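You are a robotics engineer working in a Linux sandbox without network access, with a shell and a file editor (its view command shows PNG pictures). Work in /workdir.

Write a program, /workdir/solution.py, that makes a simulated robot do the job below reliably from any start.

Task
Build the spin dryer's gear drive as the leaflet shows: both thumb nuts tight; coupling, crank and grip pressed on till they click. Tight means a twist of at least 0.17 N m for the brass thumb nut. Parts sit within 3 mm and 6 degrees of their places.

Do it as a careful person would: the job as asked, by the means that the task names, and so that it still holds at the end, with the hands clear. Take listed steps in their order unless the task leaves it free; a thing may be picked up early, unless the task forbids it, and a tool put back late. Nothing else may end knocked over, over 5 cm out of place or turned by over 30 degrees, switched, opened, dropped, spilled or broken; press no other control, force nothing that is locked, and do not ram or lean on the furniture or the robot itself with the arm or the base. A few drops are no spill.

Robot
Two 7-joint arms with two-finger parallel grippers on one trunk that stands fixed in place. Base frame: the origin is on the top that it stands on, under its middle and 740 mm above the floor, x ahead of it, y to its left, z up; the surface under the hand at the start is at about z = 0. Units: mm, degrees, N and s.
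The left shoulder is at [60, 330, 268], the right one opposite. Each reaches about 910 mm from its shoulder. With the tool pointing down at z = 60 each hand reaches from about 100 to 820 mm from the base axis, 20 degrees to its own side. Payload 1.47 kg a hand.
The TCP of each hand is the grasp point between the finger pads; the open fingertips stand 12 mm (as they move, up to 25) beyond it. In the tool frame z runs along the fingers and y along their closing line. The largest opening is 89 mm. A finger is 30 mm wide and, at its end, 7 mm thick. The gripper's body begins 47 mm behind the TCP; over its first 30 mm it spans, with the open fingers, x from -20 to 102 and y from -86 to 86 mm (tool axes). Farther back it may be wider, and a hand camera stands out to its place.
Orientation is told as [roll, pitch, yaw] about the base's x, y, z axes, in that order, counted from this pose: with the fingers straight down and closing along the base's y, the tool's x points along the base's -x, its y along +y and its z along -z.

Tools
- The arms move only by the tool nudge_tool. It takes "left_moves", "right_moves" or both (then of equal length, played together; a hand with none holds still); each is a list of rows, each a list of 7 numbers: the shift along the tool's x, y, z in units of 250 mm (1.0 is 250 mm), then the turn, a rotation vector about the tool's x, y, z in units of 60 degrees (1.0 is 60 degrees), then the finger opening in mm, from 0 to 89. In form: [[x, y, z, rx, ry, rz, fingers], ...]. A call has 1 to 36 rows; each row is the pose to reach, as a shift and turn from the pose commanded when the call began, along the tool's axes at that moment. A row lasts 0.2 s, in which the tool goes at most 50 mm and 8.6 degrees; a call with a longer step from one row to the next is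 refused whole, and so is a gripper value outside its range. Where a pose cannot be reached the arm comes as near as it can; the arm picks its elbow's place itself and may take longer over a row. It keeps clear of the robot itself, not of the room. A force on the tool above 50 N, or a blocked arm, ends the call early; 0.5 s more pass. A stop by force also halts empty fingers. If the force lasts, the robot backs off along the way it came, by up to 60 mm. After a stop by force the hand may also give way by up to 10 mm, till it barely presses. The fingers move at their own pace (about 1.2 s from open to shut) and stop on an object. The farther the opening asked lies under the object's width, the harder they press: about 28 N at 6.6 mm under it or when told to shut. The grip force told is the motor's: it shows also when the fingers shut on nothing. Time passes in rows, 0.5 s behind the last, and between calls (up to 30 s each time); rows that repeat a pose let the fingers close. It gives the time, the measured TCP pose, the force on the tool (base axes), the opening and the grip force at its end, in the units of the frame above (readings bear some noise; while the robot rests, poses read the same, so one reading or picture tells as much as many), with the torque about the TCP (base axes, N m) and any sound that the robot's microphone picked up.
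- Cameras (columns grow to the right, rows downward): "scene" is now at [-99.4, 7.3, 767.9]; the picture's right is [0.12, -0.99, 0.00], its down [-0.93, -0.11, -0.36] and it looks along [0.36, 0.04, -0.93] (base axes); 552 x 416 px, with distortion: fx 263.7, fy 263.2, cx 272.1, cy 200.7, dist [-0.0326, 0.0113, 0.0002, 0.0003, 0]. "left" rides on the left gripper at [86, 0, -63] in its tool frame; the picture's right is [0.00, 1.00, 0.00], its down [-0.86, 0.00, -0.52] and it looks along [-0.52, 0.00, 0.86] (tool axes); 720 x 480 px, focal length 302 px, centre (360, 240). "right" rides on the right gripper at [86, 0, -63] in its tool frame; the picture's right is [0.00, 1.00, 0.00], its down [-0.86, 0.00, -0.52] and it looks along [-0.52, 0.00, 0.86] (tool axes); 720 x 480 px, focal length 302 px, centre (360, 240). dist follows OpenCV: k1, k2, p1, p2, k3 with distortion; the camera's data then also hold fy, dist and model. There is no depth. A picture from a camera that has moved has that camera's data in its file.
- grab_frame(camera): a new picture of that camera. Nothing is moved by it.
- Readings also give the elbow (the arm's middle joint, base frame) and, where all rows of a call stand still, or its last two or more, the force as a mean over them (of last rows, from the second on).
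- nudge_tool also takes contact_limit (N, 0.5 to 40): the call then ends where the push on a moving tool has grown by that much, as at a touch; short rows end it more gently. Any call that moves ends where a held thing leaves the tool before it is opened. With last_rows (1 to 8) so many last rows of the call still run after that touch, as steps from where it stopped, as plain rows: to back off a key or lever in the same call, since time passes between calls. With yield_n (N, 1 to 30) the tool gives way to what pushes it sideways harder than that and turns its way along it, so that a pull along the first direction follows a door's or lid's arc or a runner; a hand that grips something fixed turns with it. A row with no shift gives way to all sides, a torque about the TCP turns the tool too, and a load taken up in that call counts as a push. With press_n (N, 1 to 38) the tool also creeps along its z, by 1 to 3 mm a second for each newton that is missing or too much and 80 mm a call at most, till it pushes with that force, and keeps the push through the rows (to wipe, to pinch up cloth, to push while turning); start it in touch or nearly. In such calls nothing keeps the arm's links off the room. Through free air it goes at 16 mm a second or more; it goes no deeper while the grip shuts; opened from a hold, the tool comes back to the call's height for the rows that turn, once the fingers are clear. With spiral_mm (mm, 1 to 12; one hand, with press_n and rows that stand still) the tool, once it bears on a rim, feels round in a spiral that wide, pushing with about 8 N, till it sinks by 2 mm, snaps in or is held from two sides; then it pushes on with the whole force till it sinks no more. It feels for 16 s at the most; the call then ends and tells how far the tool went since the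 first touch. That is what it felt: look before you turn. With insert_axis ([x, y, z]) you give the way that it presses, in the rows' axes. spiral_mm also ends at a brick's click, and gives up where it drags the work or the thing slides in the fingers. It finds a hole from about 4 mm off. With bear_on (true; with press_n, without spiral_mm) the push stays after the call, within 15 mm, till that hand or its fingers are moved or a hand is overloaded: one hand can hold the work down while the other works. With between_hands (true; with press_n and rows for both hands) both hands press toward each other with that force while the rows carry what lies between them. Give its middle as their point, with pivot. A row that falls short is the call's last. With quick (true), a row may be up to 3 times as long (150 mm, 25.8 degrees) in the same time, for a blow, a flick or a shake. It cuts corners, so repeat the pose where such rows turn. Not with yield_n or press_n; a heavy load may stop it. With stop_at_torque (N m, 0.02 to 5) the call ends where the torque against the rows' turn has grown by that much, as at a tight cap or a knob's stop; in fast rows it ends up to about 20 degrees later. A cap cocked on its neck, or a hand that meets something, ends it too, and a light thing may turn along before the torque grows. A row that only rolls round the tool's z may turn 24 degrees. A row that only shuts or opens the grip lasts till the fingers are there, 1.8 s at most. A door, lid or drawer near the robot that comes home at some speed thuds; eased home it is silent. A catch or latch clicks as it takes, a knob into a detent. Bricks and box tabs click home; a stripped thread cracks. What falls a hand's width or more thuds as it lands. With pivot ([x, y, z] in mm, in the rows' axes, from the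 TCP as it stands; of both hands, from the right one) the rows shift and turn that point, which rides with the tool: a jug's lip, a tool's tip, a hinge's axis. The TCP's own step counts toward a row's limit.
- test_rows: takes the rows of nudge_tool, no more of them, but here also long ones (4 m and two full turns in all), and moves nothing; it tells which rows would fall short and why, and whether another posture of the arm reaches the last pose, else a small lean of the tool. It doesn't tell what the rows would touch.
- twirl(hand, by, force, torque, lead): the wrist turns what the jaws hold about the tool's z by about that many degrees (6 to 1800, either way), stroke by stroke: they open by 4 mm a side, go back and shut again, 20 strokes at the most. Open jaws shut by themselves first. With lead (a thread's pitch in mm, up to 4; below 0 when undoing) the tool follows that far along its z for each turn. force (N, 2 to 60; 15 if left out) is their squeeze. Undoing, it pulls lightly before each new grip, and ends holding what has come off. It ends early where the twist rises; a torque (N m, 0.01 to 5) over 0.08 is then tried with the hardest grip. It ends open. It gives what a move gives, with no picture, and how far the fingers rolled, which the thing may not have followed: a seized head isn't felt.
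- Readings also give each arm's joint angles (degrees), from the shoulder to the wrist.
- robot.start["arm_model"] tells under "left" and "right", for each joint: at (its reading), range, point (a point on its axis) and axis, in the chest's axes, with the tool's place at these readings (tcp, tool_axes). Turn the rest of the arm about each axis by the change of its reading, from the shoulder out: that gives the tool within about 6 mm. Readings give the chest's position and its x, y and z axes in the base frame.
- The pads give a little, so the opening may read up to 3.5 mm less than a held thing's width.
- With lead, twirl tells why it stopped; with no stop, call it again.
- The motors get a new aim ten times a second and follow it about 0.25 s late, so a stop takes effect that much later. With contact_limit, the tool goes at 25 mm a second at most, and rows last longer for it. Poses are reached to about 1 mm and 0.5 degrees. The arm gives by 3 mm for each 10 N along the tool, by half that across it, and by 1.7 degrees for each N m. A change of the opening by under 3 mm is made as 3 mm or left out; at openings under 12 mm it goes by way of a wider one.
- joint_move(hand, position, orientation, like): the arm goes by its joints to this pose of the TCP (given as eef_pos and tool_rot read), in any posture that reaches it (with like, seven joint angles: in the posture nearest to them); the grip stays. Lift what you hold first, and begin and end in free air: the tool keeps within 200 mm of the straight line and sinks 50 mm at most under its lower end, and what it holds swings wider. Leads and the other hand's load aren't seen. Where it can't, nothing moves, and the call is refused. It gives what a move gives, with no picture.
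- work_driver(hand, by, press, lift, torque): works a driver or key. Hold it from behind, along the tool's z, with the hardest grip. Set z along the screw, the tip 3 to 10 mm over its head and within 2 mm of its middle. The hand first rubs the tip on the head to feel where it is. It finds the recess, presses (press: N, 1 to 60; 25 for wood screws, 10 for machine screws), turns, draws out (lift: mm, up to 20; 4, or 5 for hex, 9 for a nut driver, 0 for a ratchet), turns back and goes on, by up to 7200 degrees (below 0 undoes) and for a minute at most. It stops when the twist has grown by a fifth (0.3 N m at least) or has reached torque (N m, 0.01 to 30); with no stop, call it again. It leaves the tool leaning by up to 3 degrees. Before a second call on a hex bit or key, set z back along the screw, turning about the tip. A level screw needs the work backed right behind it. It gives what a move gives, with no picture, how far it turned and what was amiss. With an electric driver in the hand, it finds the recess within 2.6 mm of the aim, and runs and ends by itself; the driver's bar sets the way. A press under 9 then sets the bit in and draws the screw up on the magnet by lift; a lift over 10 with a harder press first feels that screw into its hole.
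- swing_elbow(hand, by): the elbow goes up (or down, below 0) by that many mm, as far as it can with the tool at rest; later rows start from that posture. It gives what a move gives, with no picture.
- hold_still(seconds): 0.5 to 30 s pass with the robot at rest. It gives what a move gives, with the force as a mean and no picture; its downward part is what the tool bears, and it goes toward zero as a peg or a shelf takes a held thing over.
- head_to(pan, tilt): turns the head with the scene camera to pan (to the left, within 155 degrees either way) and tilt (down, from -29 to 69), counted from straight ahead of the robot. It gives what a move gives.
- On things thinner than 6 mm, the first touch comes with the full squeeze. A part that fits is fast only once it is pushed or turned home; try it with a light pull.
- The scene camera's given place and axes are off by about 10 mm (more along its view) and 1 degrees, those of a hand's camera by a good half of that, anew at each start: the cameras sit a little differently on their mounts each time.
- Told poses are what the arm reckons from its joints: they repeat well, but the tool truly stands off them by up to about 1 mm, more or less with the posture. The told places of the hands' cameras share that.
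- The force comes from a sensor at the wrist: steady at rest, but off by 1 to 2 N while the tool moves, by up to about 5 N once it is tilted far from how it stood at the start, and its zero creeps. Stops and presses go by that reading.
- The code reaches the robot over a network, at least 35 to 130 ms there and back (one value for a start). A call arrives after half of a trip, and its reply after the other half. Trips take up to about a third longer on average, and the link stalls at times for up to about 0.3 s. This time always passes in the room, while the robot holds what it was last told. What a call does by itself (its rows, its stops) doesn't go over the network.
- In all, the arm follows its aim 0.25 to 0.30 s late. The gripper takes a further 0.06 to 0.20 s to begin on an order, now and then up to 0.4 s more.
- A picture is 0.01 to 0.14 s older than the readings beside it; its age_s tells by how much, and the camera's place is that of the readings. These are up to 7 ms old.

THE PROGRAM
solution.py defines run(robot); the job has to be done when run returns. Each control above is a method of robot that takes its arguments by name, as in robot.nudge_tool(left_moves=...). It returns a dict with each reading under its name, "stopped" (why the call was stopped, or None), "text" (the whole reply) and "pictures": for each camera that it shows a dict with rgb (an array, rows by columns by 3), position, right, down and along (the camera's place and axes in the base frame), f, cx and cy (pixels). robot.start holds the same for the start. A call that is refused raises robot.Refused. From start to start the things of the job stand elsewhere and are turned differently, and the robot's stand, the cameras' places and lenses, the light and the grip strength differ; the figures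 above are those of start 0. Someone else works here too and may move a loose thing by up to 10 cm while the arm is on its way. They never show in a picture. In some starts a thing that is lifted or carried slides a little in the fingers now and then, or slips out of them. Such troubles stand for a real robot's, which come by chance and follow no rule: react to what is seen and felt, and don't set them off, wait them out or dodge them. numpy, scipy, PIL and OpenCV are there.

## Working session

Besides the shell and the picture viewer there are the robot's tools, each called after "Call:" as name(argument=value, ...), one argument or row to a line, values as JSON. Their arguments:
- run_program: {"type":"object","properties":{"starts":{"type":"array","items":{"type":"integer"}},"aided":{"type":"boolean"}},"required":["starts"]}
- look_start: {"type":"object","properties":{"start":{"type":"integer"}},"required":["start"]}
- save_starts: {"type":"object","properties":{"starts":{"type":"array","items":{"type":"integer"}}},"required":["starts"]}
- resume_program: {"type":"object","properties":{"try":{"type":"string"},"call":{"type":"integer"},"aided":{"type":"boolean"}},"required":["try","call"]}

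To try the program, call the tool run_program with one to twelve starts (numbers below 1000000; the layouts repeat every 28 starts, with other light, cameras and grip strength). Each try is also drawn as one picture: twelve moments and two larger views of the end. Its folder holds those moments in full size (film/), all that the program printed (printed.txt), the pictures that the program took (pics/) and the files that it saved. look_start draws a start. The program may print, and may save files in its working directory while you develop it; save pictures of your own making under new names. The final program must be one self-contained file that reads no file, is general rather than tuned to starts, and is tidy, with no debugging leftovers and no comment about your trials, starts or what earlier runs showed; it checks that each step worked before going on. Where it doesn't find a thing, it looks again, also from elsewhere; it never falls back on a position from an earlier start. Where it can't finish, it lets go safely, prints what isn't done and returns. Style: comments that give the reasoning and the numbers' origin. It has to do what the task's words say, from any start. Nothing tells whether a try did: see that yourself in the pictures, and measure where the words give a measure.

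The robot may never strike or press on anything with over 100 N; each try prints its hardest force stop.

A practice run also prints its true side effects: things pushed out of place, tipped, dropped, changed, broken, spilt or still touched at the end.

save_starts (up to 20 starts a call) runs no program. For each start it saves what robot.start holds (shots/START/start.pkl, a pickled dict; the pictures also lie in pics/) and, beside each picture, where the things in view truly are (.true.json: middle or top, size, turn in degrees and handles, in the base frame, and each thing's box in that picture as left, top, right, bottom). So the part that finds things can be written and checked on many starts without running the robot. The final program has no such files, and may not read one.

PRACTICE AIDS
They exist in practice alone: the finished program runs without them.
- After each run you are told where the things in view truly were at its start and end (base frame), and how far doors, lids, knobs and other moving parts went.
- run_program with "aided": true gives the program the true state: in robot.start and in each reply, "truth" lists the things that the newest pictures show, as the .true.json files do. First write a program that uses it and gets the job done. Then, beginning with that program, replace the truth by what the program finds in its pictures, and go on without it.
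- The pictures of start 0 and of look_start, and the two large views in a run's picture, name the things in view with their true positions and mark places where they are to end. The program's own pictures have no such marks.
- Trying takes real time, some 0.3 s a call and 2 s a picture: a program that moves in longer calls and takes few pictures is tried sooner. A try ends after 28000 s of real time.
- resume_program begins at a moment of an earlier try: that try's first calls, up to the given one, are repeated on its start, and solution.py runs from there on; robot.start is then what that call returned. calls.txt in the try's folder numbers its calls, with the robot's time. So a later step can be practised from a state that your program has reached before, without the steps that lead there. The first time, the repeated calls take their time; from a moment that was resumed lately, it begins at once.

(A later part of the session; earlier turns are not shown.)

```bash
cd /workdir && cat src/f_bench.py dev/x_common.py dev/x_room0.py dev/x1.py dev/build.sh
```

```text
# ---------------------------------------------------------------------------------------------
# The bench: what stands where, and safe ways for the arms between it
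# ---------------------------------------------------------------------------------------------

class Trouble(Exception):
    """A step did not work."""


class Part:
    def __init__(self, kind, pose=None):
        self.kind, self.body = kind, BODIES[kind]
        self.pose = pose  # None while it is in a hand or not found
        self.mounted = False


class Bench:
    ROOMY = 25.0  # mm of air that make a way through the room safe; more earns nothing

    def __init__(self, robot):
        self.robot = robot
        self.arms = {side: Arm(robot, side) for side in SHOULDER}
        self.room = Room()
        self.base = None
        self.parts = []
        self.fixtures = []  # (body, pose) of other small things

    def other(self, arm):
        return self.arms["left" if arm.side == "right" else "right"]

    def things(self, but=()):
        known = [(p.body, p.pose) for p in self.parts if p.pose is not None and p not in but]
        return known + self.fixtures + ([(BASE, self.base)] if self.base is not None else [])

    def hand(self, arm):
        """The balls of a hand as it is now, with its load."""
        balls = hand_balls(max(arm.opening, 12))
        if arm.load:
            part, held = arm.load
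            corners = carry(held, part.body.points[::max(1, len(part.body.points) // 40)])
            balls = np.vstack([balls, np.c_[corners, np.full(len(corners), 2.0)]])
        return balls

    def air(self, side, Q, hand, but=(), table=True):
        """For each posture, the least air round the arm; the other arm's column counts, not its links."""
        middles, radii = arm_balls(side, Q, hand)
        flat, shape = middles.reshape(-1, 3), middles.shape[:2]
        gap = self.room.distance(flat)
        for body, T in self.things(but) + [(POST, np.eye(4))] + [(COLUMNS[s], np.eye(4)) for s in COLUMNS if s != side]:
            gap = np.minimum(gap, body.distance(carry(inv(T), flat)))
        gap = gap.reshape(shape) - radii
        wrist = slice(len(ARM_BALLS) - 2, None)  # from here out the arm can meet its own column
        own = COLUMNS[side].distance(flat).reshape(shape) - radii
        over_table = np.where(table | (radii > 15), middles[..., 2] - radii, np.inf)
        return np.minimum(np.minimum(gap, over_table).min(1), own[:, wrist].min(1))

    def between(self, side, Q, hand, Q_other, hand_other):
        """The air between each posture of one arm and the nearest of the other arm's postures."""
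        a, ra = arm_balls(side, Q, hand)
        b, rb = arm_balls("left" if side == "right" else "right", Q_other, hand_other)
        a, ra, b, rb = a[:, ra > 15], ra[ra > 15], b[:, rb > 15], rb[rb > 15]
        gaps = norm(a[:, :, None, None] - b, axis=-1) - ra[:, None, None] - rb
        return gaps.min((1, 2, 3)) - 30  # the fingers stand out 30 mm from the big balls

    def rate(self, side, goals, hand, but=(), rise=80):
        """The air round the hand at each goal and on the way down to it; very low if out of reach."""
        stack = [shift(z=up) @ T for T in goals for up in (0, rise / 4, rise)]
        Q, reached = postures(side, stack)
        air = np.full(len(Q), -999.0)
        if reached.any():
            air[reached] = self.air(side, Q[reached], hand, but, table=False)
        air = np.minimum(air.reshape(-1, 3).min(1), self.ROOMY)
        # Between equals, prefer joints far from their ends and an arm that isn't stretched.
        slack = np.minimum(Q - LOWEST, HIGHEST - Q)[:, [3, 5, 6]] - [0, 0, 20]
        slack = np.c_[slack, Q[:, 3] - 60].min(1).reshape(-1, 3).min(1)
        return np.where(air > 0, air * np.interp(slack, [-20, 0, 25], [0.1, 0.4, 1]) + slack / 100 + 0.3, air)

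    @staticmethod
    def sweep(corners):
        """Postures every 4 degrees along a way by the joints."""
        return np.vstack([np.linspace(a, b, int(np.abs(b - a).max() / 4) + 2)
                          for a, b in zip(corners, corners[1:])])

    def routes(self, arm, goal):
        """Ways to goal as lists of postures: direct, over the top, or drawn in while swinging round."""
        def raised(T, z):
            return shift(z=max(z - T[2, 3], 0)) @ T

        def drawn_in(T, reach):
            out = T[:2, 3] - SHOULDER[arm.side][:2]
            at = SHOULDER[arm.side][:2] + out * reach / norm(out)
            return shift(*at, 370) @ turn(z=heading(-T[:2, 0])) @ TOOL_DOWN

        start = arm.pose
        vias = [[]] + [[raised(start, z), raised(goal, z)] for z in (170, 250, 350)]
        for reach in (450, 330, 230):
            a, b = drawn_in(start, reach), drawn_in(goal, reach)
            vias += [[a], [b], [a, b], [raised(start, 300), a, b, raised(goal, 300)]]
        for via in vias:
            Q, reached = postures(arm.side, via + [goal])
            if reached.all():
                yield [arm.joints] + list(Q)

    def best_route(self, arm, goal, mind_other):
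        hand, other = self.hand(arm), self.other(arm)
        best, most = None, -np.inf
        for route in self.routes(arm, goal):
            Q = self.sweep(route)
            air = self.air(arm.side, Q, hand)
            if mind_other:
                air = np.minimum(air, self.between(arm.side, Q, hand, other.joints, self.hand(other)))
            # Its two ends may be tight; the way in between is not to be tighter than it has to be.
            spare = (air - min(self.ROOMY, air[0] - 2, air[-1] - 2)).min()
            if spare > most:
                best, most = route, spare
            if spare >= 0:
                break
        if best is None or most < -15:
            raise Trouble(f"the {arm.side} arm finds no free way")
        return best

    def make_room(self, arm, Q):
        """Move the other arm out of the way of these postures of arm."""
        idle, Q = self.other(arm), np.vstack([arm.joints, Q])
        hands = self.hand(idle), self.hand(arm)
        if self.between(idle.side, idle.joints, hands[0], Q, hands[1])[0] > 40:
            return
        spots = [shift(*SHOULDER[idle.side][:2]) @ turn(z=a) @ shift(reach, 0, 360) @ turn(z=180) @ TOOL_DOWN
                 for a in range(-165, 166, 15) for reach in (230, 320)]
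        P, reached = postures(idle.side, spots)
        worth = (np.minimum(self.between(idle.side, P, hands[0], Q[::2], hands[1]), 200)
                 + 8 * np.minimum(self.air(idle.side, P, hands[0]), self.ROOMY)
                 - 0.1 * np.abs(P[:, 0] - idle.joints[0]) - 1e4 * ~reached)
        for k in np.argsort(-worth)[:6]:
            try:
                return self.follow(idle, self.best_route(idle, spots[k], mind_other=True))
            except Trouble:
                continue
        raise Trouble(f"the {idle.side} arm can't make room")

    def follow(self, arm, route):
        for goal in route[1:]:
            start = arm.joints
            if np.abs(goal - start).max() < 0.5:
                continue
            # joint_move takes only legs that keep near their straight line.
            legs = int(np.abs((goal - start) / [55, 40, 90, 60, 90, 70, 400]).max()) + 1
            for q in np.linspace(start, goal, legs + 1)[1:]:
                try:
                    arm.joint_move(q)
                except self.robot.Refused:
                    arm.trace(q)
                miss = inv(arm.pose) @ frames(arm.side, q)[2][0]
                if arm.stopped or norm(miss[:3, 3]) > 10 or norm(turn_of(miss)) > 4:
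                    raise Trouble(f"the {arm.side} arm did not get there: {arm.stopped}")

    def travel(self, arm, goal, then=()):
        """Go to goal through free air, with room made also for the poses that follow then."""
        route = self.best_route(arm, goal, mind_other=False)
        self.make_room(arm, np.vstack([self.sweep(route), postures(arm.side, [goal, *then])[0]]))
        self.follow(arm, route)


# ---- development only
import pickle,time,os
np.set_printoptions(precision=2,suppress=True,linewidth=170)
NAMES={'red pinion':'pinion','white double gear':'white','black spacer':'spacer','yellow crank gear':'yellow','silver bridge plate':'bridge','brass thumb nut':'nut','green coupling':'coupling','grey crank':'crank','black crank grip':'grip'}
LOG=open('log.txt','w')
def log(*a): print(*a,file=LOG,flush=True)
def _pack(r):
    r=dict(r); r['pictures']={k:{**p,'rgb':cv2.imencode('.png',p['rgb'],[cv2.IMWRITE_PNG_COMPRESSION,1])[1]} for k,p in (r.get('pictures') or {}).items()}; return r
def _unpack(r):
    if isinstance(r,str): return r
    r=dict(r); r['pictures']={k:{**p,'rgb':cv2.imdecode(p['rgb'],1)} for k,p in r['pictures'].items()}; return r
def tape(folder):
    out=[]
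    with open(folder+'/tape.pkl','rb') as f:
        while True:
            try: out.append(pickle.load(f))
            except EOFError: return out
class Spy:
    """Logs and records calls; with /workdir/dev/resume.txt ('folder call') the first calls come from that try's tape."""
    def __init__(s,r,old=None):
        s.r=r; s.Refused=r.Refused; s.n=0; s.old=old or []; s.out=open('tape.pkl','wb')
        if old is None and 'arm_model' not in r.start or old is None and r.start['time_s']>0:
            folder,n=open('/workdir/dev/resume.txt').read().split(); s.old=tape('/workdir/runs/'+folder)[:int(n)+1]
        s.start=_unpack(s.old[0][1]) if s.old else r.start
        s.truth=s.start.get('truth'); pickle.dump(('start',_pack(s.start)),s.out)
    def __getattr__(s,name):
        def call(**kw):
            s.n+=1; f1=lambda v:' '.join('%g'%x for x in np.round(np.ravel(v),1)+0.)
            short=' '.join(f'{k[0]}{len(v)}[{f1(np.array(v[-1])*[250,250,250,60,60,60,1])}]' if k.endswith('_moves') else f'{k}={f1(v) if isinstance(v,list) else v}' for k,v in kw.items() if k not in('like','position','orientation'))
            if s.n<len(s.old):
                if s.old[s.n][0]!=name: log('TAPE MISMATCH',s.n,name,s.old[s.n][0]); raise SystemExit('tape mismatch')
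                r=_unpack(s.old[s.n][1])
            else:
                try: r=getattr(s.r,name)(**kw)
                except s.Refused as x: r=str(x)
            pickle.dump((name,r if isinstance(r,str) else _pack(r)),s.out); s.out.flush()
            if isinstance(r,str): log('#%d'%s.n,name,short,kw.get('position'),kw.get('orientation'),'REFUSED',r); raise s.Refused(r)
            if r.get('truth'): s.truth=r['truth']
            h=kw.get('hand') or ('left' if 'left_moves' in kw else 'right')
            if 'time_s' in r:
                extra=[l for l in r['text'].split('\n') if not l.startswith(('time_s','left_','right_','chest','head pan','left joints allow','right joints allow')) and l!=r['stopped']]
                st=(r['stopped'] or '').replace('the force on the tool changed by as much as was asked','touch').split('; the commanded pose')[0].replace('stopped in ','')
                log('#%d'%s.n,name[:5],short,'| t%.0f'%r['time_s'],f1(r[h+'_eef_pos']),'/',f1(r[h+'_tool_rot']),'F',f1(r[h+'_force']),'Tz',r[h+'_wrist_torque'][2],'w',r[h+'_grip_width'],r[h+'_grip_force'],('q '+f1(np.round(r[h+'_joint angles']))) if name=='joint_move' else '','STOP '+st if st else '',' | '.join(extra)[:500])
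            else: log('#%d'%s.n,name[:5],short,r['text'][:300] if name!='grab_frame' else '')
            return r
        return call

class Room:
    bodies=[]
    def distance(self,P):
        d=np.full(len(P),500.)
        for b,T in self.bodies: d=np.minimum(d,b.distance(carry(inv(T),P)))
        return d
def from_truth(t):
    k=NAMES[t['name']]; c=np.array(t['centre'])
    if k=='crank': 
        R=turn(z=t['yaw']+180)@turn(y=3)@turn(x=-90); T=R.copy(); T[:3,3]=c-carry(R,[28.9,0,18.75]); T[2,3]=12; return T
    if k=='grip':
        R=turn(z=t['yaw']-90)@turn(x=-90); T=R.copy(); T[:3,3]=c-carry(R,[0,0,18.8]); T[2,3]=10.8; return T
    return shift(c[0],c[1],t['foot_top_z'][0])@turn(z=t['yaw'])
def setup(robot,bp):
    b=Bench(robot); b.base=shift(bp[0],bp[1])@turn(z=bp[2]); b.P={}
    for t in robot.truth:
        if t['name'] in NAMES:
            p=Part(NAMES[t['name']],from_truth(t)); b.parts.append(p); b.P[p.kind+('2' if p.kind in b.P else '')]=p
        else:
            s=np.array(t['size'])/2; T=shift(*t['centre'])@turn(z=t['yaw'])
            if 'leaflet' in t['name']: Room.bodies.append((Body(cores=[np.vstack([oblong(s[0],s[1],-s[2]),oblong(s[0],3,s[2])])]),T))
            elif 'bin' in t['name']: Room.bodies.append((Body(cores=[box(*[(-v,v) for v in s])]),T))
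            else: b.fixtures.append((Body(cores=[box(*[(-v,v) for v in s])]),T))
    return b

exec(open('/workdir/dev/draw.py').read())
GRASP={'pinion':(12.6,14),'white':(12.4,21.5),'spacer':(18,3),'yellow':(13.8,30),'bridge':(32,-3),'nut':(24.8,3),'coupling':(21.7,3),'crank':(24,3),'grip':(21.6,15)}
def pinch(point,yaw,pitch,width,aside=0):
    return shift(*point)@shift(z=4)@turn(z=yaw)@turn(y=pitch)@TOOL_DOWN@shift(aside-12*np.clip(-pitch/20,-1,1),0,4-fingertip(width))
N=[0]
def save(v,items,name,others=()):
    N[0]+=1; tile([draw(v,items,4,20,others=others),draw(v,items,4,20,others=others,dots=False)],f'{N[0]:02d}_{name}.png')
    pickle.dump(dict(rgb=v.rgb,pose=v.pose,tool=v.tool,items=[T for _,T in items]),open(f'{N[0]:02d}_{name}.pkl','wb'))
def show(T): return f'{T[:3,3]} yaw {heading(T[:,0]):.1f} tilt {np.degrees(np.arccos(min(1,T[2,2]))):.1f}'
def truth(b,kind):
    for t in b.robot.truth:
        if NAMES.get(t['name'])==kind: log('   TRUTH',kind,t['centre'],t['yaw'],t['tilt'],t['foot_top_z'])
def pick(b,part,side=None,yaws=range(0,360,15),aside=0):
    w,low=GRASP[part.kind]; best=(-1e9,)
    G=lambda a:pinch(part.pose[:3,3]+[0,0,low],a,0,w,aside)
    for s in ([side] if side else SHOULDER):
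        r=b.rate(s,[G(a) for a in yaws],hand_balls(w+16),[part]); k=r.argmax()
        if r[k]>best[0]: best=(r[k],s,yaws[k])
    log('PICK',part.kind,best); arm=b.arms[best[1]]; a=best[2]
    arm.set_fingers(w+16)
    b.travel(arm,shift(z=80)@G(a),[G(a)])
    for up in (80,0):
        if up==0: arm.line(G(a),mm=15,contact_limit=10)
        v=arm.look(); T=fit([v],part.body,part.pose,[2,2,0,0,0,3],others=b.things([part])); log('  seen',show(T),v.match(part.body,T)); part.pose=T; truth(b,part.kind); save(v,[(part.body,T)],part.kind)
    arm.line(G(a),mm=1)
    arm.set_fingers(0)
    v=arm.look(); T=fit([v],part.body,part.pose,[1,1,0,0,0,3],others=b.things([part])); log('  shut',show(T),v.match(part.body,T),'held',(inv(v.tool)@T)[:3,3]); save(v,[(part.body,T)],part.kind+'_shut')
    arm.load=(part,inv(v.tool)@T); part.pose=None
    arm.line(shift(z=100)@arm.pose)
    return arm
def sight(b,arm,name):
    part,held=arm.load; v=arm.look(); T0=v.tool@held
    T=fit([v],part.body,T0,[1,0.2,1,0,1,1],frame=framed(v.tool,T0)); log('  held',(inv(v.tool)@T)[:3,3],turn_of(inv(T0)@T),v.match(part.body,T)); truth(b,part.kind)
    others=[(p.body,p.pose) for p in b.parts if p.mounted]+[(part.body,T)]
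    B=fit([v],BASE,b.base,[2,2,.7,.2,.2,.5],others=others); log('  base',show(B),v.match(BASE,B,others))
    save(v,[(part.body,T),(BASE,B)],name,others[:-1]); v.B=B; v.T=T
    return v
def mount(b,arm,x,z,entry,spins,force=4):
    part,held=arm.load
    goals=[b.base@shift(x,0,z)@turn(z=s)@inv(held) for s in spins]
    r=b.rate(arm.side,goals,hand_balls(GRASP[part.kind][0]+8)); k=r.argmax(); log('MOUNT',part.kind,spins[k],r.round())
    b.travel(arm,shift(z=max(entry+25,80)-z)@goals[k],[goals[k]])
    arm.line(shift(z=entry+12-z)@goals[k],mm=10)
    v=sight(b,arm,part.kind+'_hover')
    g=shift(*carry(v.B,[x,0,z])[:2],z)@turn(z=heading(v.B[:,0])+spins[k])@inv(held)
    arm.line(shift(z=entry+2-z)@g,mm=2)
    log('  aim',g[:3,3],'at',arm.pose[:3,3])
    arm.line(shift(z=-3)@g,mm=2,contact_limit=force)
    log('  above seat',arm.pose[2,3]-g[2,3],'side',(arm.pose-g)[:2,3])
    if arm.pose[2,3]-g[2,3]>1.5:
        arm.play([arm.pose]*3,press_n=8,spiral_mm=2)
        log('  above seat',arm.pose[2,3]-g[2,3],'side',(arm.pose-g)[:2,3])
    return g
def release(b,arm):
    part,held=arm.load; part.pose=arm.pose@held; part.mounted=True; arm.load=None
    arm.set_fingers(GRASP[part.kind][0]+8); arm.line(shift(z=70)@arm.pose,mm=15)
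    v=arm.look(); T=fit([v],part.body,part.pose,[1,1,1,0,0,3],others=b.things([part])); log('  after',show(inv(b.base)@T),v.match(part.body,T)); save(v,[(part.body,T)],part.kind+'_after',b.things([part])); truth(b,part.kind); part.pose=T
def mesh(b,own,n,x,other,m,phase=0,phase_o=0):
    # spins (base frame) for which the gear meshes
    to=0 if PIN_X[other.kind]>x else 180
    so=heading((inv(b.base)@other.pose)[:,0]); u=(so-(to+180))*m/360+phase_o
    return [to+(k+0.5-u-phase)*360/n for k in range(n)]
def run(robot):
    robot=Spy(robot); b=setup(robot,(291.3,-60.2,-76.6)); P=b.P
    for a in b.arms.values(): log('cal',a.calibrate(),a.camera[:3,3])
    arm=pick(b,P['pinion']); mount(b,arm,PIN_X['pinion'],12,PIN_TOP['pinion'],list(range(0,360,15))); release(b,arm)
    arm=pick(b,P['white']); mount(b,arm,PIN_X['white'],12,PIN_TOP['white'],mesh(b,P['white'],32,PIN_X['white'],P['pinion'],12)); release(b,arm)
    arm=pick(b,P['spacer'],aside=7); mount(b,arm,PIN_X['yellow'],10,PIN_TOP['yellow'],list(range(0,360,15))); release(b,arm)
    arm=pick(b,P['yellow']); mount(b,arm,PIN_X['yellow'],23,PIN_TOP['yellow'],mesh(b,P['yellow'],36,PIN_X['yellow'],P['white'],12,0.5)); release(b,arm)
    p=P['bridge']; y=heading(p.pose[:,0]); arm=pick(b,p,yaws=[y,y+180]); mount(b,arm,0,PILLAR_TOP,85,[0]); release(b,arm)
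    for p,x in((P['nut'],-88),(P['nut2'],88)):
        arm=pick(b,p); g=mount(b,arm,x,STUD_TOP-2,STUD_TOP,list(range(0,360,15)))
        v=arm.look(); truth(b,'nut')
        arm.read(robot.twirl(hand=arm.side,by=360,lead=1.0,torque=0.05)); v=arm.look(); truth(b,'nut'); save(v,[(p.body,arm.pose@arm.load[1])],'nut')
        arm.asked=36; arm.line(shift(z=57+2+25-arm.pose[2,3])@arm.pose,mm=3)
        for k in range(4):
            arm.read(robot.twirl(hand=arm.side,by=720,lead=1.0,torque=0.05)); v=arm.look(); truth(b,'nut')
            if 'twist' in arm.text or arm.stopped: break
        arm.line(arm.pose@turn(z=-60)); arm.set_fingers(0)
        for k in range(12):
            arm.play([arm.pose@turn(z=min(k,5)*3.) for k in range(1,9)]); v=arm.look(); truth(b,'nut')
        for tq in (0.2,0.3,0.45,0.7,1.0):
            arm.read(robot.twirl(hand=arm.side,by=360,lead=1.0,torque=tq)); v=arm.look(); truth(b,'nut')
        break
    p.pose=b.base@shift(-88,0,52); p.mounted=True; arm.load=None; arm.asked=37; arm.line(shift(z=80)@arm.pose)
    P['yellow'].pose[2,3]=21; P['pinion'].pose[2,3]=12; P['spacer'].pose=shift(163,87,0)
    b.base=shift(291.6,-60.5)@turn(z=-76.6); P['bridge'].pose=b.base@shift(0,0,44.8); P['yellow'].pose=b.base@shift(PIN_X['yellow'],0,21)@turn(z=25+76.6); P['pinion'].pose=b.base@shift(PIN_X['pinion'],0,12)
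    def press(arm,g):
        for n in (15,25,35):
            arm.play([arm.pose]*10,press_n=n); log('  pressed',n,arm.pose[2,3]-g[2,3]); v=arm.look(); truth(b,arm.load[0].kind)
            if 'click' in arm.text: break
    arm=pick(b,P['coupling']); g=mount(b,arm,PIN_X['pinion'],59,68,list(range(0,360,15))); press(arm,g); release(b,arm)
    def upend(part,at,w,spot,extra):
        d=heading(part.pose[:,2]); pt=carry(part.pose,at); pt[2]=1.5; best=(-1e9,)
        for side in SHOULDER:
            G=pinch(pt,d,57,w); r0=b.rate(side,[G],hand_balls(w+16),[part])[0]; held=inv(G)@part.pose
            goals=[shift(*spot,0)@turn(z=a)@inv(held) for a in range(0,360,20)]
            r=b.rate(side,goals,hand_balls(w+16),[part]); log(side,r0,r.round())
            if min(r0,r.max())>best[0]: best=(min(r0,r.max()),side,r.argmax()*20)
        arm=b.arms[best[1]]; arm.set_fingers(w+16)
        G=lambda:pinch([*carry(part.pose,at)[:2],1.5],heading(part.pose[:,2]),57,w)
        b.travel(arm,shift(z=80)@G(),[G()])
        for up in (80,0):
            if up==0: arm.line(G(),mm=15,contact_limit=10)
            v=arm.look(); T=fit([v],part.body,part.pose,[2,2,0,0,0,3],others=b.things([part])); log('  seen',show(T),v.match(part.body,T)); part.pose=T; truth(b,part.kind); save(v,[(part.body,T)],part.kind)
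        arm.line(G(),mm=1); arm.set_fingers(0)
        v=arm.look(); T=fit([v],part.body,part.pose,[1,1,0,0,0,3]); save(v,[(part.body,T)],part.kind+'_shut'); truth(b,part.kind)
        held=inv(v.tool)@T; arm.load=(part,held); part.pose=None; arm.line(shift(z=100)@arm.pose)
        T=shift(*spot,0)@turn(z=best[2]); g=T@inv(held)
        b.travel(arm,shift(z=80)@g,[g]); arm.line(shift(z=8)@g); v=arm.look(); save(v,[(part.body,v.tool@held)],part.kind+'_over'); truth(b,part.kind)
        arm.line(shift(z=-3)@g,mm=2,contact_limit=3); log('  above table',arm.pose[2,3]-g[2,3]); arm.load=None; arm.set_fingers(w+16); arm.line(shift(z=70)@arm.pose,mm=15)
        v=arm.look(); part.pose=fit([v],part.body,T,[2,2,0,0,0,3]); save(v,[(part.body,part.pose)],part.kind+'_set'); truth(b,part.kind)
    c=P['crank']; upend(c,[61,0,26],7.9,(330,220),0)
    y=heading(c.pose[:,0]); arm=pick(b,c,yaws=[y,y+180])
    hexa=heading((inv(b.base)@P['yellow'].pose)[:,0]); s0=180+wrap(hexa-180,60)
    g=mount(b,arm,PIN_X['yellow'],73,83,[s0]); press(arm,g); release(b,arm)
    upend(P['grip'],[0,0,20],21.6,(330,220),0)
    arm=pick(b,P['grip']); pin=carry(inv(b.base)@c.pose,[61,0,0]); log(pin)
    b.base=b.base@shift(0,pin[1],0); g=mount(b,arm,pin[0],pin[2]+12.5,pin[2]+37.5,list(range(0,360,15))); press(arm,g); release(b,arm)
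#!/bin/bash
# usage: build.sh [dev files...]
cd /workdir; cat src/[a-y]_*.py "$@" > solution.py; python -c "import ast;ast.parse(open('/workdir/solution.py').read())"
```

```bash
cd /workdir && cat dev/dv.py dev/draw.py dev/truth.py dev/geo4.py dev/t4.py; ls shots/0 shots/0/pics; ls runs/016_start6 | head -80; python dev/truth.py | head -60
```

```text
# offline helpers: loads the source modules into one namespace
import glob,pickle,time,sys,os,json
from PIL import Image
for _f in sorted(glob.glob('/workdir/src/[a-y]_*.py')): exec(compile(open(_f).read(),_f,'exec'))
exec(open('/workdir/dev/draw.py').read())
np.set_printoptions(precision=2,suppress=True,linewidth=170)
def toolpose(last,h):
    T=shift(*last[h+'_eef_pos']);T[:3,:3]=Rotation.from_euler('xyz',last[h+'_tool_rot'],degrees=True).as_matrix();return T@TOOL_DOWN
from PIL import Image
def draw(v,items,scale=3,pad=14,gain=1.4,others=(),around=None,dots=True):
    P=[v.project(v.contour(b,T,others,step=1.5)[0]) for b,T in items]; P=np.vstack(P+[np.zeros((0,2))])
    Q=P if around is None else v.project(np.atleast_2d(around))
    if not len(Q): Q=np.array([[0,0],v.size])
    lo=np.clip(Q.min(0)-pad,0,v.size-10).astype(int);hi=np.clip(Q.max(0)+pad,lo+10,v.size).astype(int)
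    im=cv2.resize(v.rgb[lo[1]:hi[1],lo[0]:hi[0]],None,fx=scale,fy=scale,interpolation=cv2.INTER_CUBIC)
    im=(255*(im/255.)**(1/gain)).astype(np.uint8)
    if dots:
      for p in ((P-lo+.5)*scale-.5).round().astype(int):
        if 0<=p[0]<im.shape[1] and 0<=p[1]<im.shape[0]: im[p[1],p[0]]=(255,0,255)
    return im
def tile(ims,out,W=1600):
    rows=[[]];x=0
    for im in ims:
        if x+im.shape[1]>W and rows[-1]: rows.append([]);x=0
        rows[-1].append(im);x+=im.shape[1]
    W=max(sum(i.shape[1] for i in r) for r in rows)
    H=sum(max(i.shape[0] for i in r) for r in rows);o=np.zeros((H,W,3),np.uint8);y=0
    for r in rows:
        x=0
        for im in r: o[y:y+im.shape[0],x:x+im.shape[1]]=im;x+=im.shape[1]
        y+=max(i.shape[0] for i in r)
    Image.fromarray(o).save(out)
import json,glob
def truth(s):
    T=[]
    for c in('scene','left','right'):
        for t in json.load(open(f'/workdir/shots/{s}/pics/000_{c}.true.json'))['things']:
            if not any(u['name']==t['name'] and u['centre']==t['centre'] for u in T): T.append(t)
    return T
SH={'red pinion':'pin','white double gear':'whi','black spacer':'spa','yellow crank gear':'yel','silver bridge plate':'bri','brass thumb nut':'nut','green coupling':'cou','grey crank':'cra','black crank grip':'gri','gear drive leaflet':'LEAF'}
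if __name__=='__main__':
    for s in range(28):
        print(s,' '.join(f"{SH[t['name']]}({t['centre'][0]:.0f},{t['centre'][1]:.0f}"+(f",{t['yaw']:.0f})" if SH[t['name']] in('bri','cra','gri','LEAF') else ')') for t in sorted(truth(s),key=lambda t:list(SH).index(t['name']) if t['name'] in SH else 99) if t['name'] in SH))
import sys,glob,os; sys.path.insert(0,'dev')
from vis0 import *
B=dict(L=103.5,W=38.9,T=10.,sx=69.6,sy=28.9,sr=3.55,sz=12.5,p0=-30,p1=6.3,p2=39.6,h0=39,h1=44,h2=35.5,pr=2.85,q=87.7,qr=7.9,qh=44,tr=2.95,th=62)
F=dict(tip=12.,bw=16,br=3,b0=2,b1=7,pw=15,pt=11,pr_=3,p_0=0,rw=8,rt=-3,r1=14,bk=-42)
def base(g):
    S=[('loop',np.array([[-g['L'],-g['W'],g['T']],[g['L'],-g['W'],g['T']],[g['L'],g['W'],g['T']],[-g['L'],g['W'],g['T']]]))]
    for a in(-1,1):
        for b in(-1,1): S.append(('solid',lathe([(g['sr'],g['T']),(g['sr'],g['sz']),(g['sr']*.6,g['sz']+.8)],a*g['sx'],b*g['sy'],24)))
    for k in '012': S.append(('solid',lathe([(g['pr'],g['T']+2),(g['pr'],g['h'+k]-1),(g['pr']-1,g['h'+k])],g['p'+k],0,24)))
    for s in(-1,1):
        S.append(('loop',ring(g['qr'],g['qh'],s*g['q'])))
        S.append(('solid',lathe([(g['qr'],g['T']),(g['qr'],g['qh'])],s*g['q'])))
        S.append(('free',lathe([(g['tr'],g['qh']),(g['tr'],g['th']-1),(g['tr']-1,g['th'])],s*g['q'],0,24)))
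    return S
def ext(w): return np.sqrt(55**2-(35.465-(88.8-w)/2)**2)-42.04
def slab(hw,r,y0,y1,z0,z1):
    a=np.radians([0,30,60,90]); c=np.c_[hw-r+r*np.cos(a),z1-r+r*np.sin(a)]; c=np.vstack([c,[hw,z0]]); c=np.vstack([c,c*[-1,1]])
    return np.array([[x,y,z] for x,z in c for y in(y0,y1)])
def fingers(g,w):
    S=[]
    for s in(1,-1):
        for X in(slab(g['bw'],g['br'],g['b0'],g['b1'],g['bk'],g['tip']),slab(g['pw'],g['pr_'],g['p_0'],g['b0'],g['bk'],g['pt']),box(-g['rw'],g['rw'],g['b0'],g['r1'],g['bk'],g['rt'])):
            S.append(('solid',(X+[0,w/2,ext(w)])*[1,s,1]))
        S.append(('mask',(box(-18,18,-3,34,-65,-27)+[0,w/2,ext(w)])*[1,s,1]))
    return S
def tool2cam(X,m): return ((X-CAMP)@CAMR-m[:3])@rot(m[3:])
def findbase(v):
    xs=np.arange(100,450,1.5);ys=np.arange(-200,200,1.5)
    X=np.stack(np.broadcast_arrays(xs[None,:],ys[:,None],10.),-1); P=v.px(v.cam(X.reshape(-1,3))).reshape(*X.shape[:2],2).astype('f4')
    im=cv2.remap(v.img,P[...,0],P[...,1],1)+5; b=np.log(im[...,2]/im[...,0]); b=np.clip(b-np.median(b),0,.5)
    u=np.mgrid[-80:81,-80:81][::-1]*1.5; best=(-9,)
    for yaw in range(-150,-20,2):
        c,s=np.cos(np.radians(yaw)),np.sin(np.radians(yaw)); d=np.maximum(abs(c*u[0]+s*u[1])-103,abs(-s*u[0]+c*u[1])-39)
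        k=((d<0)&(d>-10))*1.-((d>0)&(d<10)); r=cv2.filter2D(b,-1,k); i,j=np.unravel_index(r.argmax(),r.shape)
        if r.max()>best[0]: best=(r.max(),xs[j],ys[i],yaw)
    return np.array(best[1:])
if __name__=='__main__':
    D={}
    for s in(3,10,6,22):
        for h in('left','right'):
            vs=[V(f'runs/008_start{s}/{h}{k}.pkl') for k in range(12) if os.path.exists(f'runs/008_start{s}/{h}{k}.pkl')]
            for v in vs: v.w=v.d['last'][h+'_grip_width']
            p=findbase(vs[3])
            def fn(x,k,v): return [(kd,v.cam(X@Rz(x[8]).T+[x[6],x[7],x[9]],x[:6])) for kd,X in base(B)]+[('mask',tool2cam(X,x[:6])) for kd,X in fingers(F,v.w)]
            ff=lambda x,k,v:[(kd,tool2cam(X,x)) for kd,X in fingers(F,v.w)]
            m=fit(vs[:4],ff,np.zeros(6),[5,5,5,.1,.1,.1],reaches=(25,20,15,10,6,4))
            x=fit(vs[:4],fn,np.r_[m,findbase(vs[0])*0+p,0],[2,2,2,.5,.5,.5,10,10,3,.01],reaches=(14,12,10,8,6,4,3))
            x=fit(vs,fn,x,[5,5,5,1,1,1,10,10,3,2],reaches=(6,4,3,2,1.5),verbose=True)
            print(s,h,m[:3],x); D[s,h]=x
    pickle.dump(D,open('dev/cal0.pkl','wb'))
    tile([draw(vs[k],ff(x[:6],k,vs[k]),3) for k in (0,2,6)],'dev/v.png')
exec(open('/workdir/dev/dv.py').read())
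def load(f):
    d=pickle.load(open(f,'rb')); v=View(dict(rgb=d['rgb'],f=302.2,cx=360,cy=240),d['pose']); v.tool=d['tool']; v.items=d['items']; return v
if __name__=='__main__':
  r='runs/015_start6/'; ims=[]
  for f in('31_tip','32_tip','33_tip'):
    v=load(r+f+'.pkl'); ims.append(draw(v,[],8,30,around=[301,-99,63],dots=False))
  v=load(r+'37_under.pkl'); ims.append(draw(v,[],8,36,gain=1.8,around=v.items[0][:3,3],dots=False))
  v=load(r+'35_coupling.pkl'); ims.append(draw(v,[],8,36,gain=1.8,around=v.items[0][:3,3]+[0,0,8],dots=False))
  tile(ims,'dev/v.png',1500)
shots/0:
pics
start.pkl

shots/0/pics:
000_left.json
000_left.png
000_left.true.json
000_right.json
000_right.png
000_right.true.json
000_scene.json
000_scene.png
000_scene.true.json
01_pinion.pkl
01_pinion.png
02_pinion.pkl
02_pinion.png
03_pinion_shut.pkl
03_pinion_shut.png
04_pinion_hover.pkl
04_pinion_hover.png
05_pinion_after.pkl
05_pinion_after.png
06_white.pkl
06_white.png
07_white.pkl
07_white.png
08_white_shut.pkl
08_white_shut.png
09_white_hover.pkl
09_white_hover.png
10_white_after.pkl
10_white_after.png
11_spacer.pkl
11_spacer.png
12_spacer.pkl
12_spacer.png
13_spacer_shut.pkl
13_spacer_shut.png
14_spacer_hover.pkl
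14_spacer_hover.png
15_spacer_after.pkl
15_spacer_after.png
16_yellow.pkl
16_yellow.png
17_yellow.pkl
17_yellow.png
18_yellow_shut.pkl
18_yellow_shut.png
19_yellow_hover.pkl
19_yellow_hover.png
20_yellow_after.pkl
20_yellow_after.png
21_bridge.pkl
21_bridge.png
22_bridge.pkl
22_bridge.png
23_bridge_shut.pkl
23_bridge_shut.png
24_bridge_hover.pkl
24_bridge_hover.png
25_bridge_after.pkl
25_bridge_after.png
26_nut.pkl
26_nut.png
27_nut.pkl
27_nut.png
28_nut_shut.pkl
28_nut_shut.png
29_nut_hover.pkl
29_nut_hover.png
30_nut.pkl
30_nut.png
31_coupling.pkl
31_coupling.png
32_coupling.pkl
32_coupling.png
33_coupling_shut.pkl
33_coupling_shut.png
34_coupling_hover.pkl
34_coupling_hover.png
35_coupling_after.pkl
35_coupling_after.png
36_crank.pkl
36_crank.png
37_crank.pkl
37_crank.png
38_crank_shut.pkl
38_crank_shut.png
39_crank_over.pkl
39_crank_over.png
40_crank_set.pkl
40_crank_set.png
0 pin(354,391) whi(301,190) spa(138,193) yel(235,384) bri(215,-46,-96) nut(138,134) nut(102,18) cou(327,48) cra(37,119,80) gri(281,-231,-77) LEAF(499,139,-85)
1 pin(210,21) whi(392,-36) spa(493,-64) yel(209,-224) bri(458,-390,-115) nut(223,-70) nut(402,-582) cou(308,-539) cra(223,-392,142) gri(245,-672,-25) LEAF(646,-358,-86)
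2 whi(398,-92) spa(399,-8) yel(235,43) bri(289,-434,-93) nut(360,-279) nut(332,-189) cou(211,-325) cra(96,-83,-78) gri(170,-147,3) LEAF(576,-123,-96)
3 pin(104,-87) whi(179,375) spa(170,32) yel(173,263) bri(310,-170,-73) nut(347,98) nut(245,-263) cou(116,6) cra(187,-111,-50) gri(314,-323,-93) LEAF(550,77,-76)
4 pin(446,369) whi(231,366) spa(290,500) yel(400,487) bri(463,-4,-60) nut(238,120) nut(214,-64) cou(389,166) cra(206,218,7) gri(87,-112,-95) LEAF(640,313,-87)
5 pin(438,-415) whi(300,-89) spa(146,-248) yel(150,-18) bri(354,-552,-95) nut(440,-124) nut(259,-549) cou(257,-440) cra(277,-191,1) gri(389,-366,173)
6 pin(395,-112) whi(28,-88) spa(77,112) yel(274,232) bri(352,-272,-98) nut(236,-315) nut(489,-273) cou(206,-76) cra(386,-3,-166) gri(142,-230,-10) LEAF(561,28,-71)
7 pin(453,-376) whi(187,-297) spa(256,-160) yel(332,-124) bri(352,-523,-81) nut(440,-297) nut(227,-487) cou(387,-653) cra(217,-414,173) gri(128,-476,50)
8 pin(315,-53) whi(163,-172) spa(259,-133) yel(209,-9) bri(425,-512,-79) nut(438,-217) nut(220,-275) cou(504,-490) cra(209,-444,45) gri(259,-337,123) LEAF(645,-299,-84)
9 pin(262,-372) whi(154,-92) spa(399,-270) yel(321,-51) bri(345,-508,-83) nut(218,-322) nut(251,-552) cou(370,-656) cra(188,-406,-138) gri(398,-346,108) LEAF(599,-296,-74)
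10 pin(210,269) whi(345,128) spa(218,-164) yel(202,201) bri(252,-290,-96) nut(391,-108) nut(138,116) cou(164,-370) cra(59,-114,-26) gri(152,60,-115) LEAF(545,-105,-104)
11 pin(382,-377) whi(175,-173) spa(273,-127) yel(334,-28) bri(316,-519,-87) nut(384,-218) nut(190,-393) cou(205,-546) cra(30,-546,47) gri(417,-299,-118) LEAF(590,-194,-95)
12 pin(225,-163) whi(337,-106) spa(408,-216) yel(212,-26) bri(356,-493,-88) nut(421,-267) cou(388,-351) cra(206,-544,-48) gri(152,-190,122) LEAF(585,-284,-99)
13 pin(250,-37) whi(161,-28) spa(202,-117) yel(187,-208) bri(339,-507,-112) nut(32,-461) nut(212,-461) cou(207,-298) cra(472,-517,-177) gri(142,-394,-167) LEAF(586,-150,-83)
14 pin(367,-220) whi(232,-25) spa(332,-389) yel(367,-65) bri(397,-538,-100) nut(155,-505) nut(419,-275) cou(173,-254) cra(243,-496,31) gri(184,-598,-99) LEAF(589,-147,-89)
15 pin(60,-65) whi(155,-41) spa(185,128) yel(237,48) bri(308,-445,-94) nut(333,-267) nut(222,-345) cou(151,-133) cra(37,-147,-117) gri(335,-165,-149) LEAF(513,-247,-99)
16 pin(73,73) whi(194,154) spa(87,209) yel(312,4) bri(446,-253,-28) nut(297,-369) nut(361,-311) cou(384,-71) cra(219,-221,-129) gri(224,-322,45) LEAF(497,56,-46)
17 pin(357,-116) whi(177,-151) spa(212,-335) yel(273,-136) bri(330,-507,-64) nut(390,-350) nut(202,-567) cou(165,-335) cra(295,-689,-88) gri(107,-524,-3)
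18 pin(444,-92) whi(411,-214) spa(393,-125) yel(243,-25) bri(333,-438,-115) nut(119,-155) nut(325,-164) cou(189,-448) cra(142,-234,90) gri(194,-348,-176) LEAF(576,-244,-97)
19 pin(236,-111) whi(40,128) spa(108,-135) yel(89,36) bri(355,-153,-40) nut(497,-208) nut(345,98) cou(270,-216) cra(74,-215,114) gri(439,-73,122) LEAF(483,182,-65)
20 pin(381,110) whi(175,162) spa(165,84) yel(114,1) bri(221,-305,-96) nut(58,-239) nut(67,126) cou(346,39) cra(145,-203,-3) gri(-58,-84,-31) LEAF(514,-47,-94)
21 pin(76,-76) whi(416,-217) spa(472,-304) yel(203,-372) bri(378,-537,-103) nut(317,-155) nut(284,-699) cou(212,-624) cra(271,-521,85) gri(509,-538,-72) LEAF(621,-244,-87)
22 pin(111,-60) whi(-44,177) spa(264,-152) yel(124,128) bri(394,-169,-76) nut(297,98) nut(321,-360) cou(227,-229) cra(178,-164,7) gri(350,-1,-121) LEAF(544,90,-38)
23 pin(141,178) whi(327,355) spa(369,127) yel(528,215) bri(262,-210,-76) nut(360,64) nut(211,-50) cou(149,101) cra(103,27,-76) gri(183,-141,-113) LEAF(538,-73,-98)
24 pin(118,183) whi(113,71) spa(335,-170) yel(271,129) bri(255,-354,-129) nut(349,69) nut(368,-60) cou(320,-125) cra(48,-197,-95) gri(123,0,-176) LEAF(519,-137,-104)
25 pin(136,165) whi(221,316) spa(147,17) yel(394,305) bri(290,-165,-94) nut(324,57) nut(211,233) cou(381,-236) cra(195,-318,98) gri(207,-103,116) LEAF(547,146,-93)
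26 pin(103,-165) whi(329,-14) spa(541,-255) yel(225,-171) bri(330,-443,-78) nut(460,-371) nut(454,-439) cou(531,-510) gri(253,-361,120) LEAF(671,-143,-83)
27 pin(209,-347) whi(559,-95) spa(354,-95) yel(396,-393) bri(334,-648,-101) nut(187,-602) nut(368,-196) cou(353,-501) cra(272,-505,119) gri(94,-734,-81) LEAF(588,-391,-94)
```

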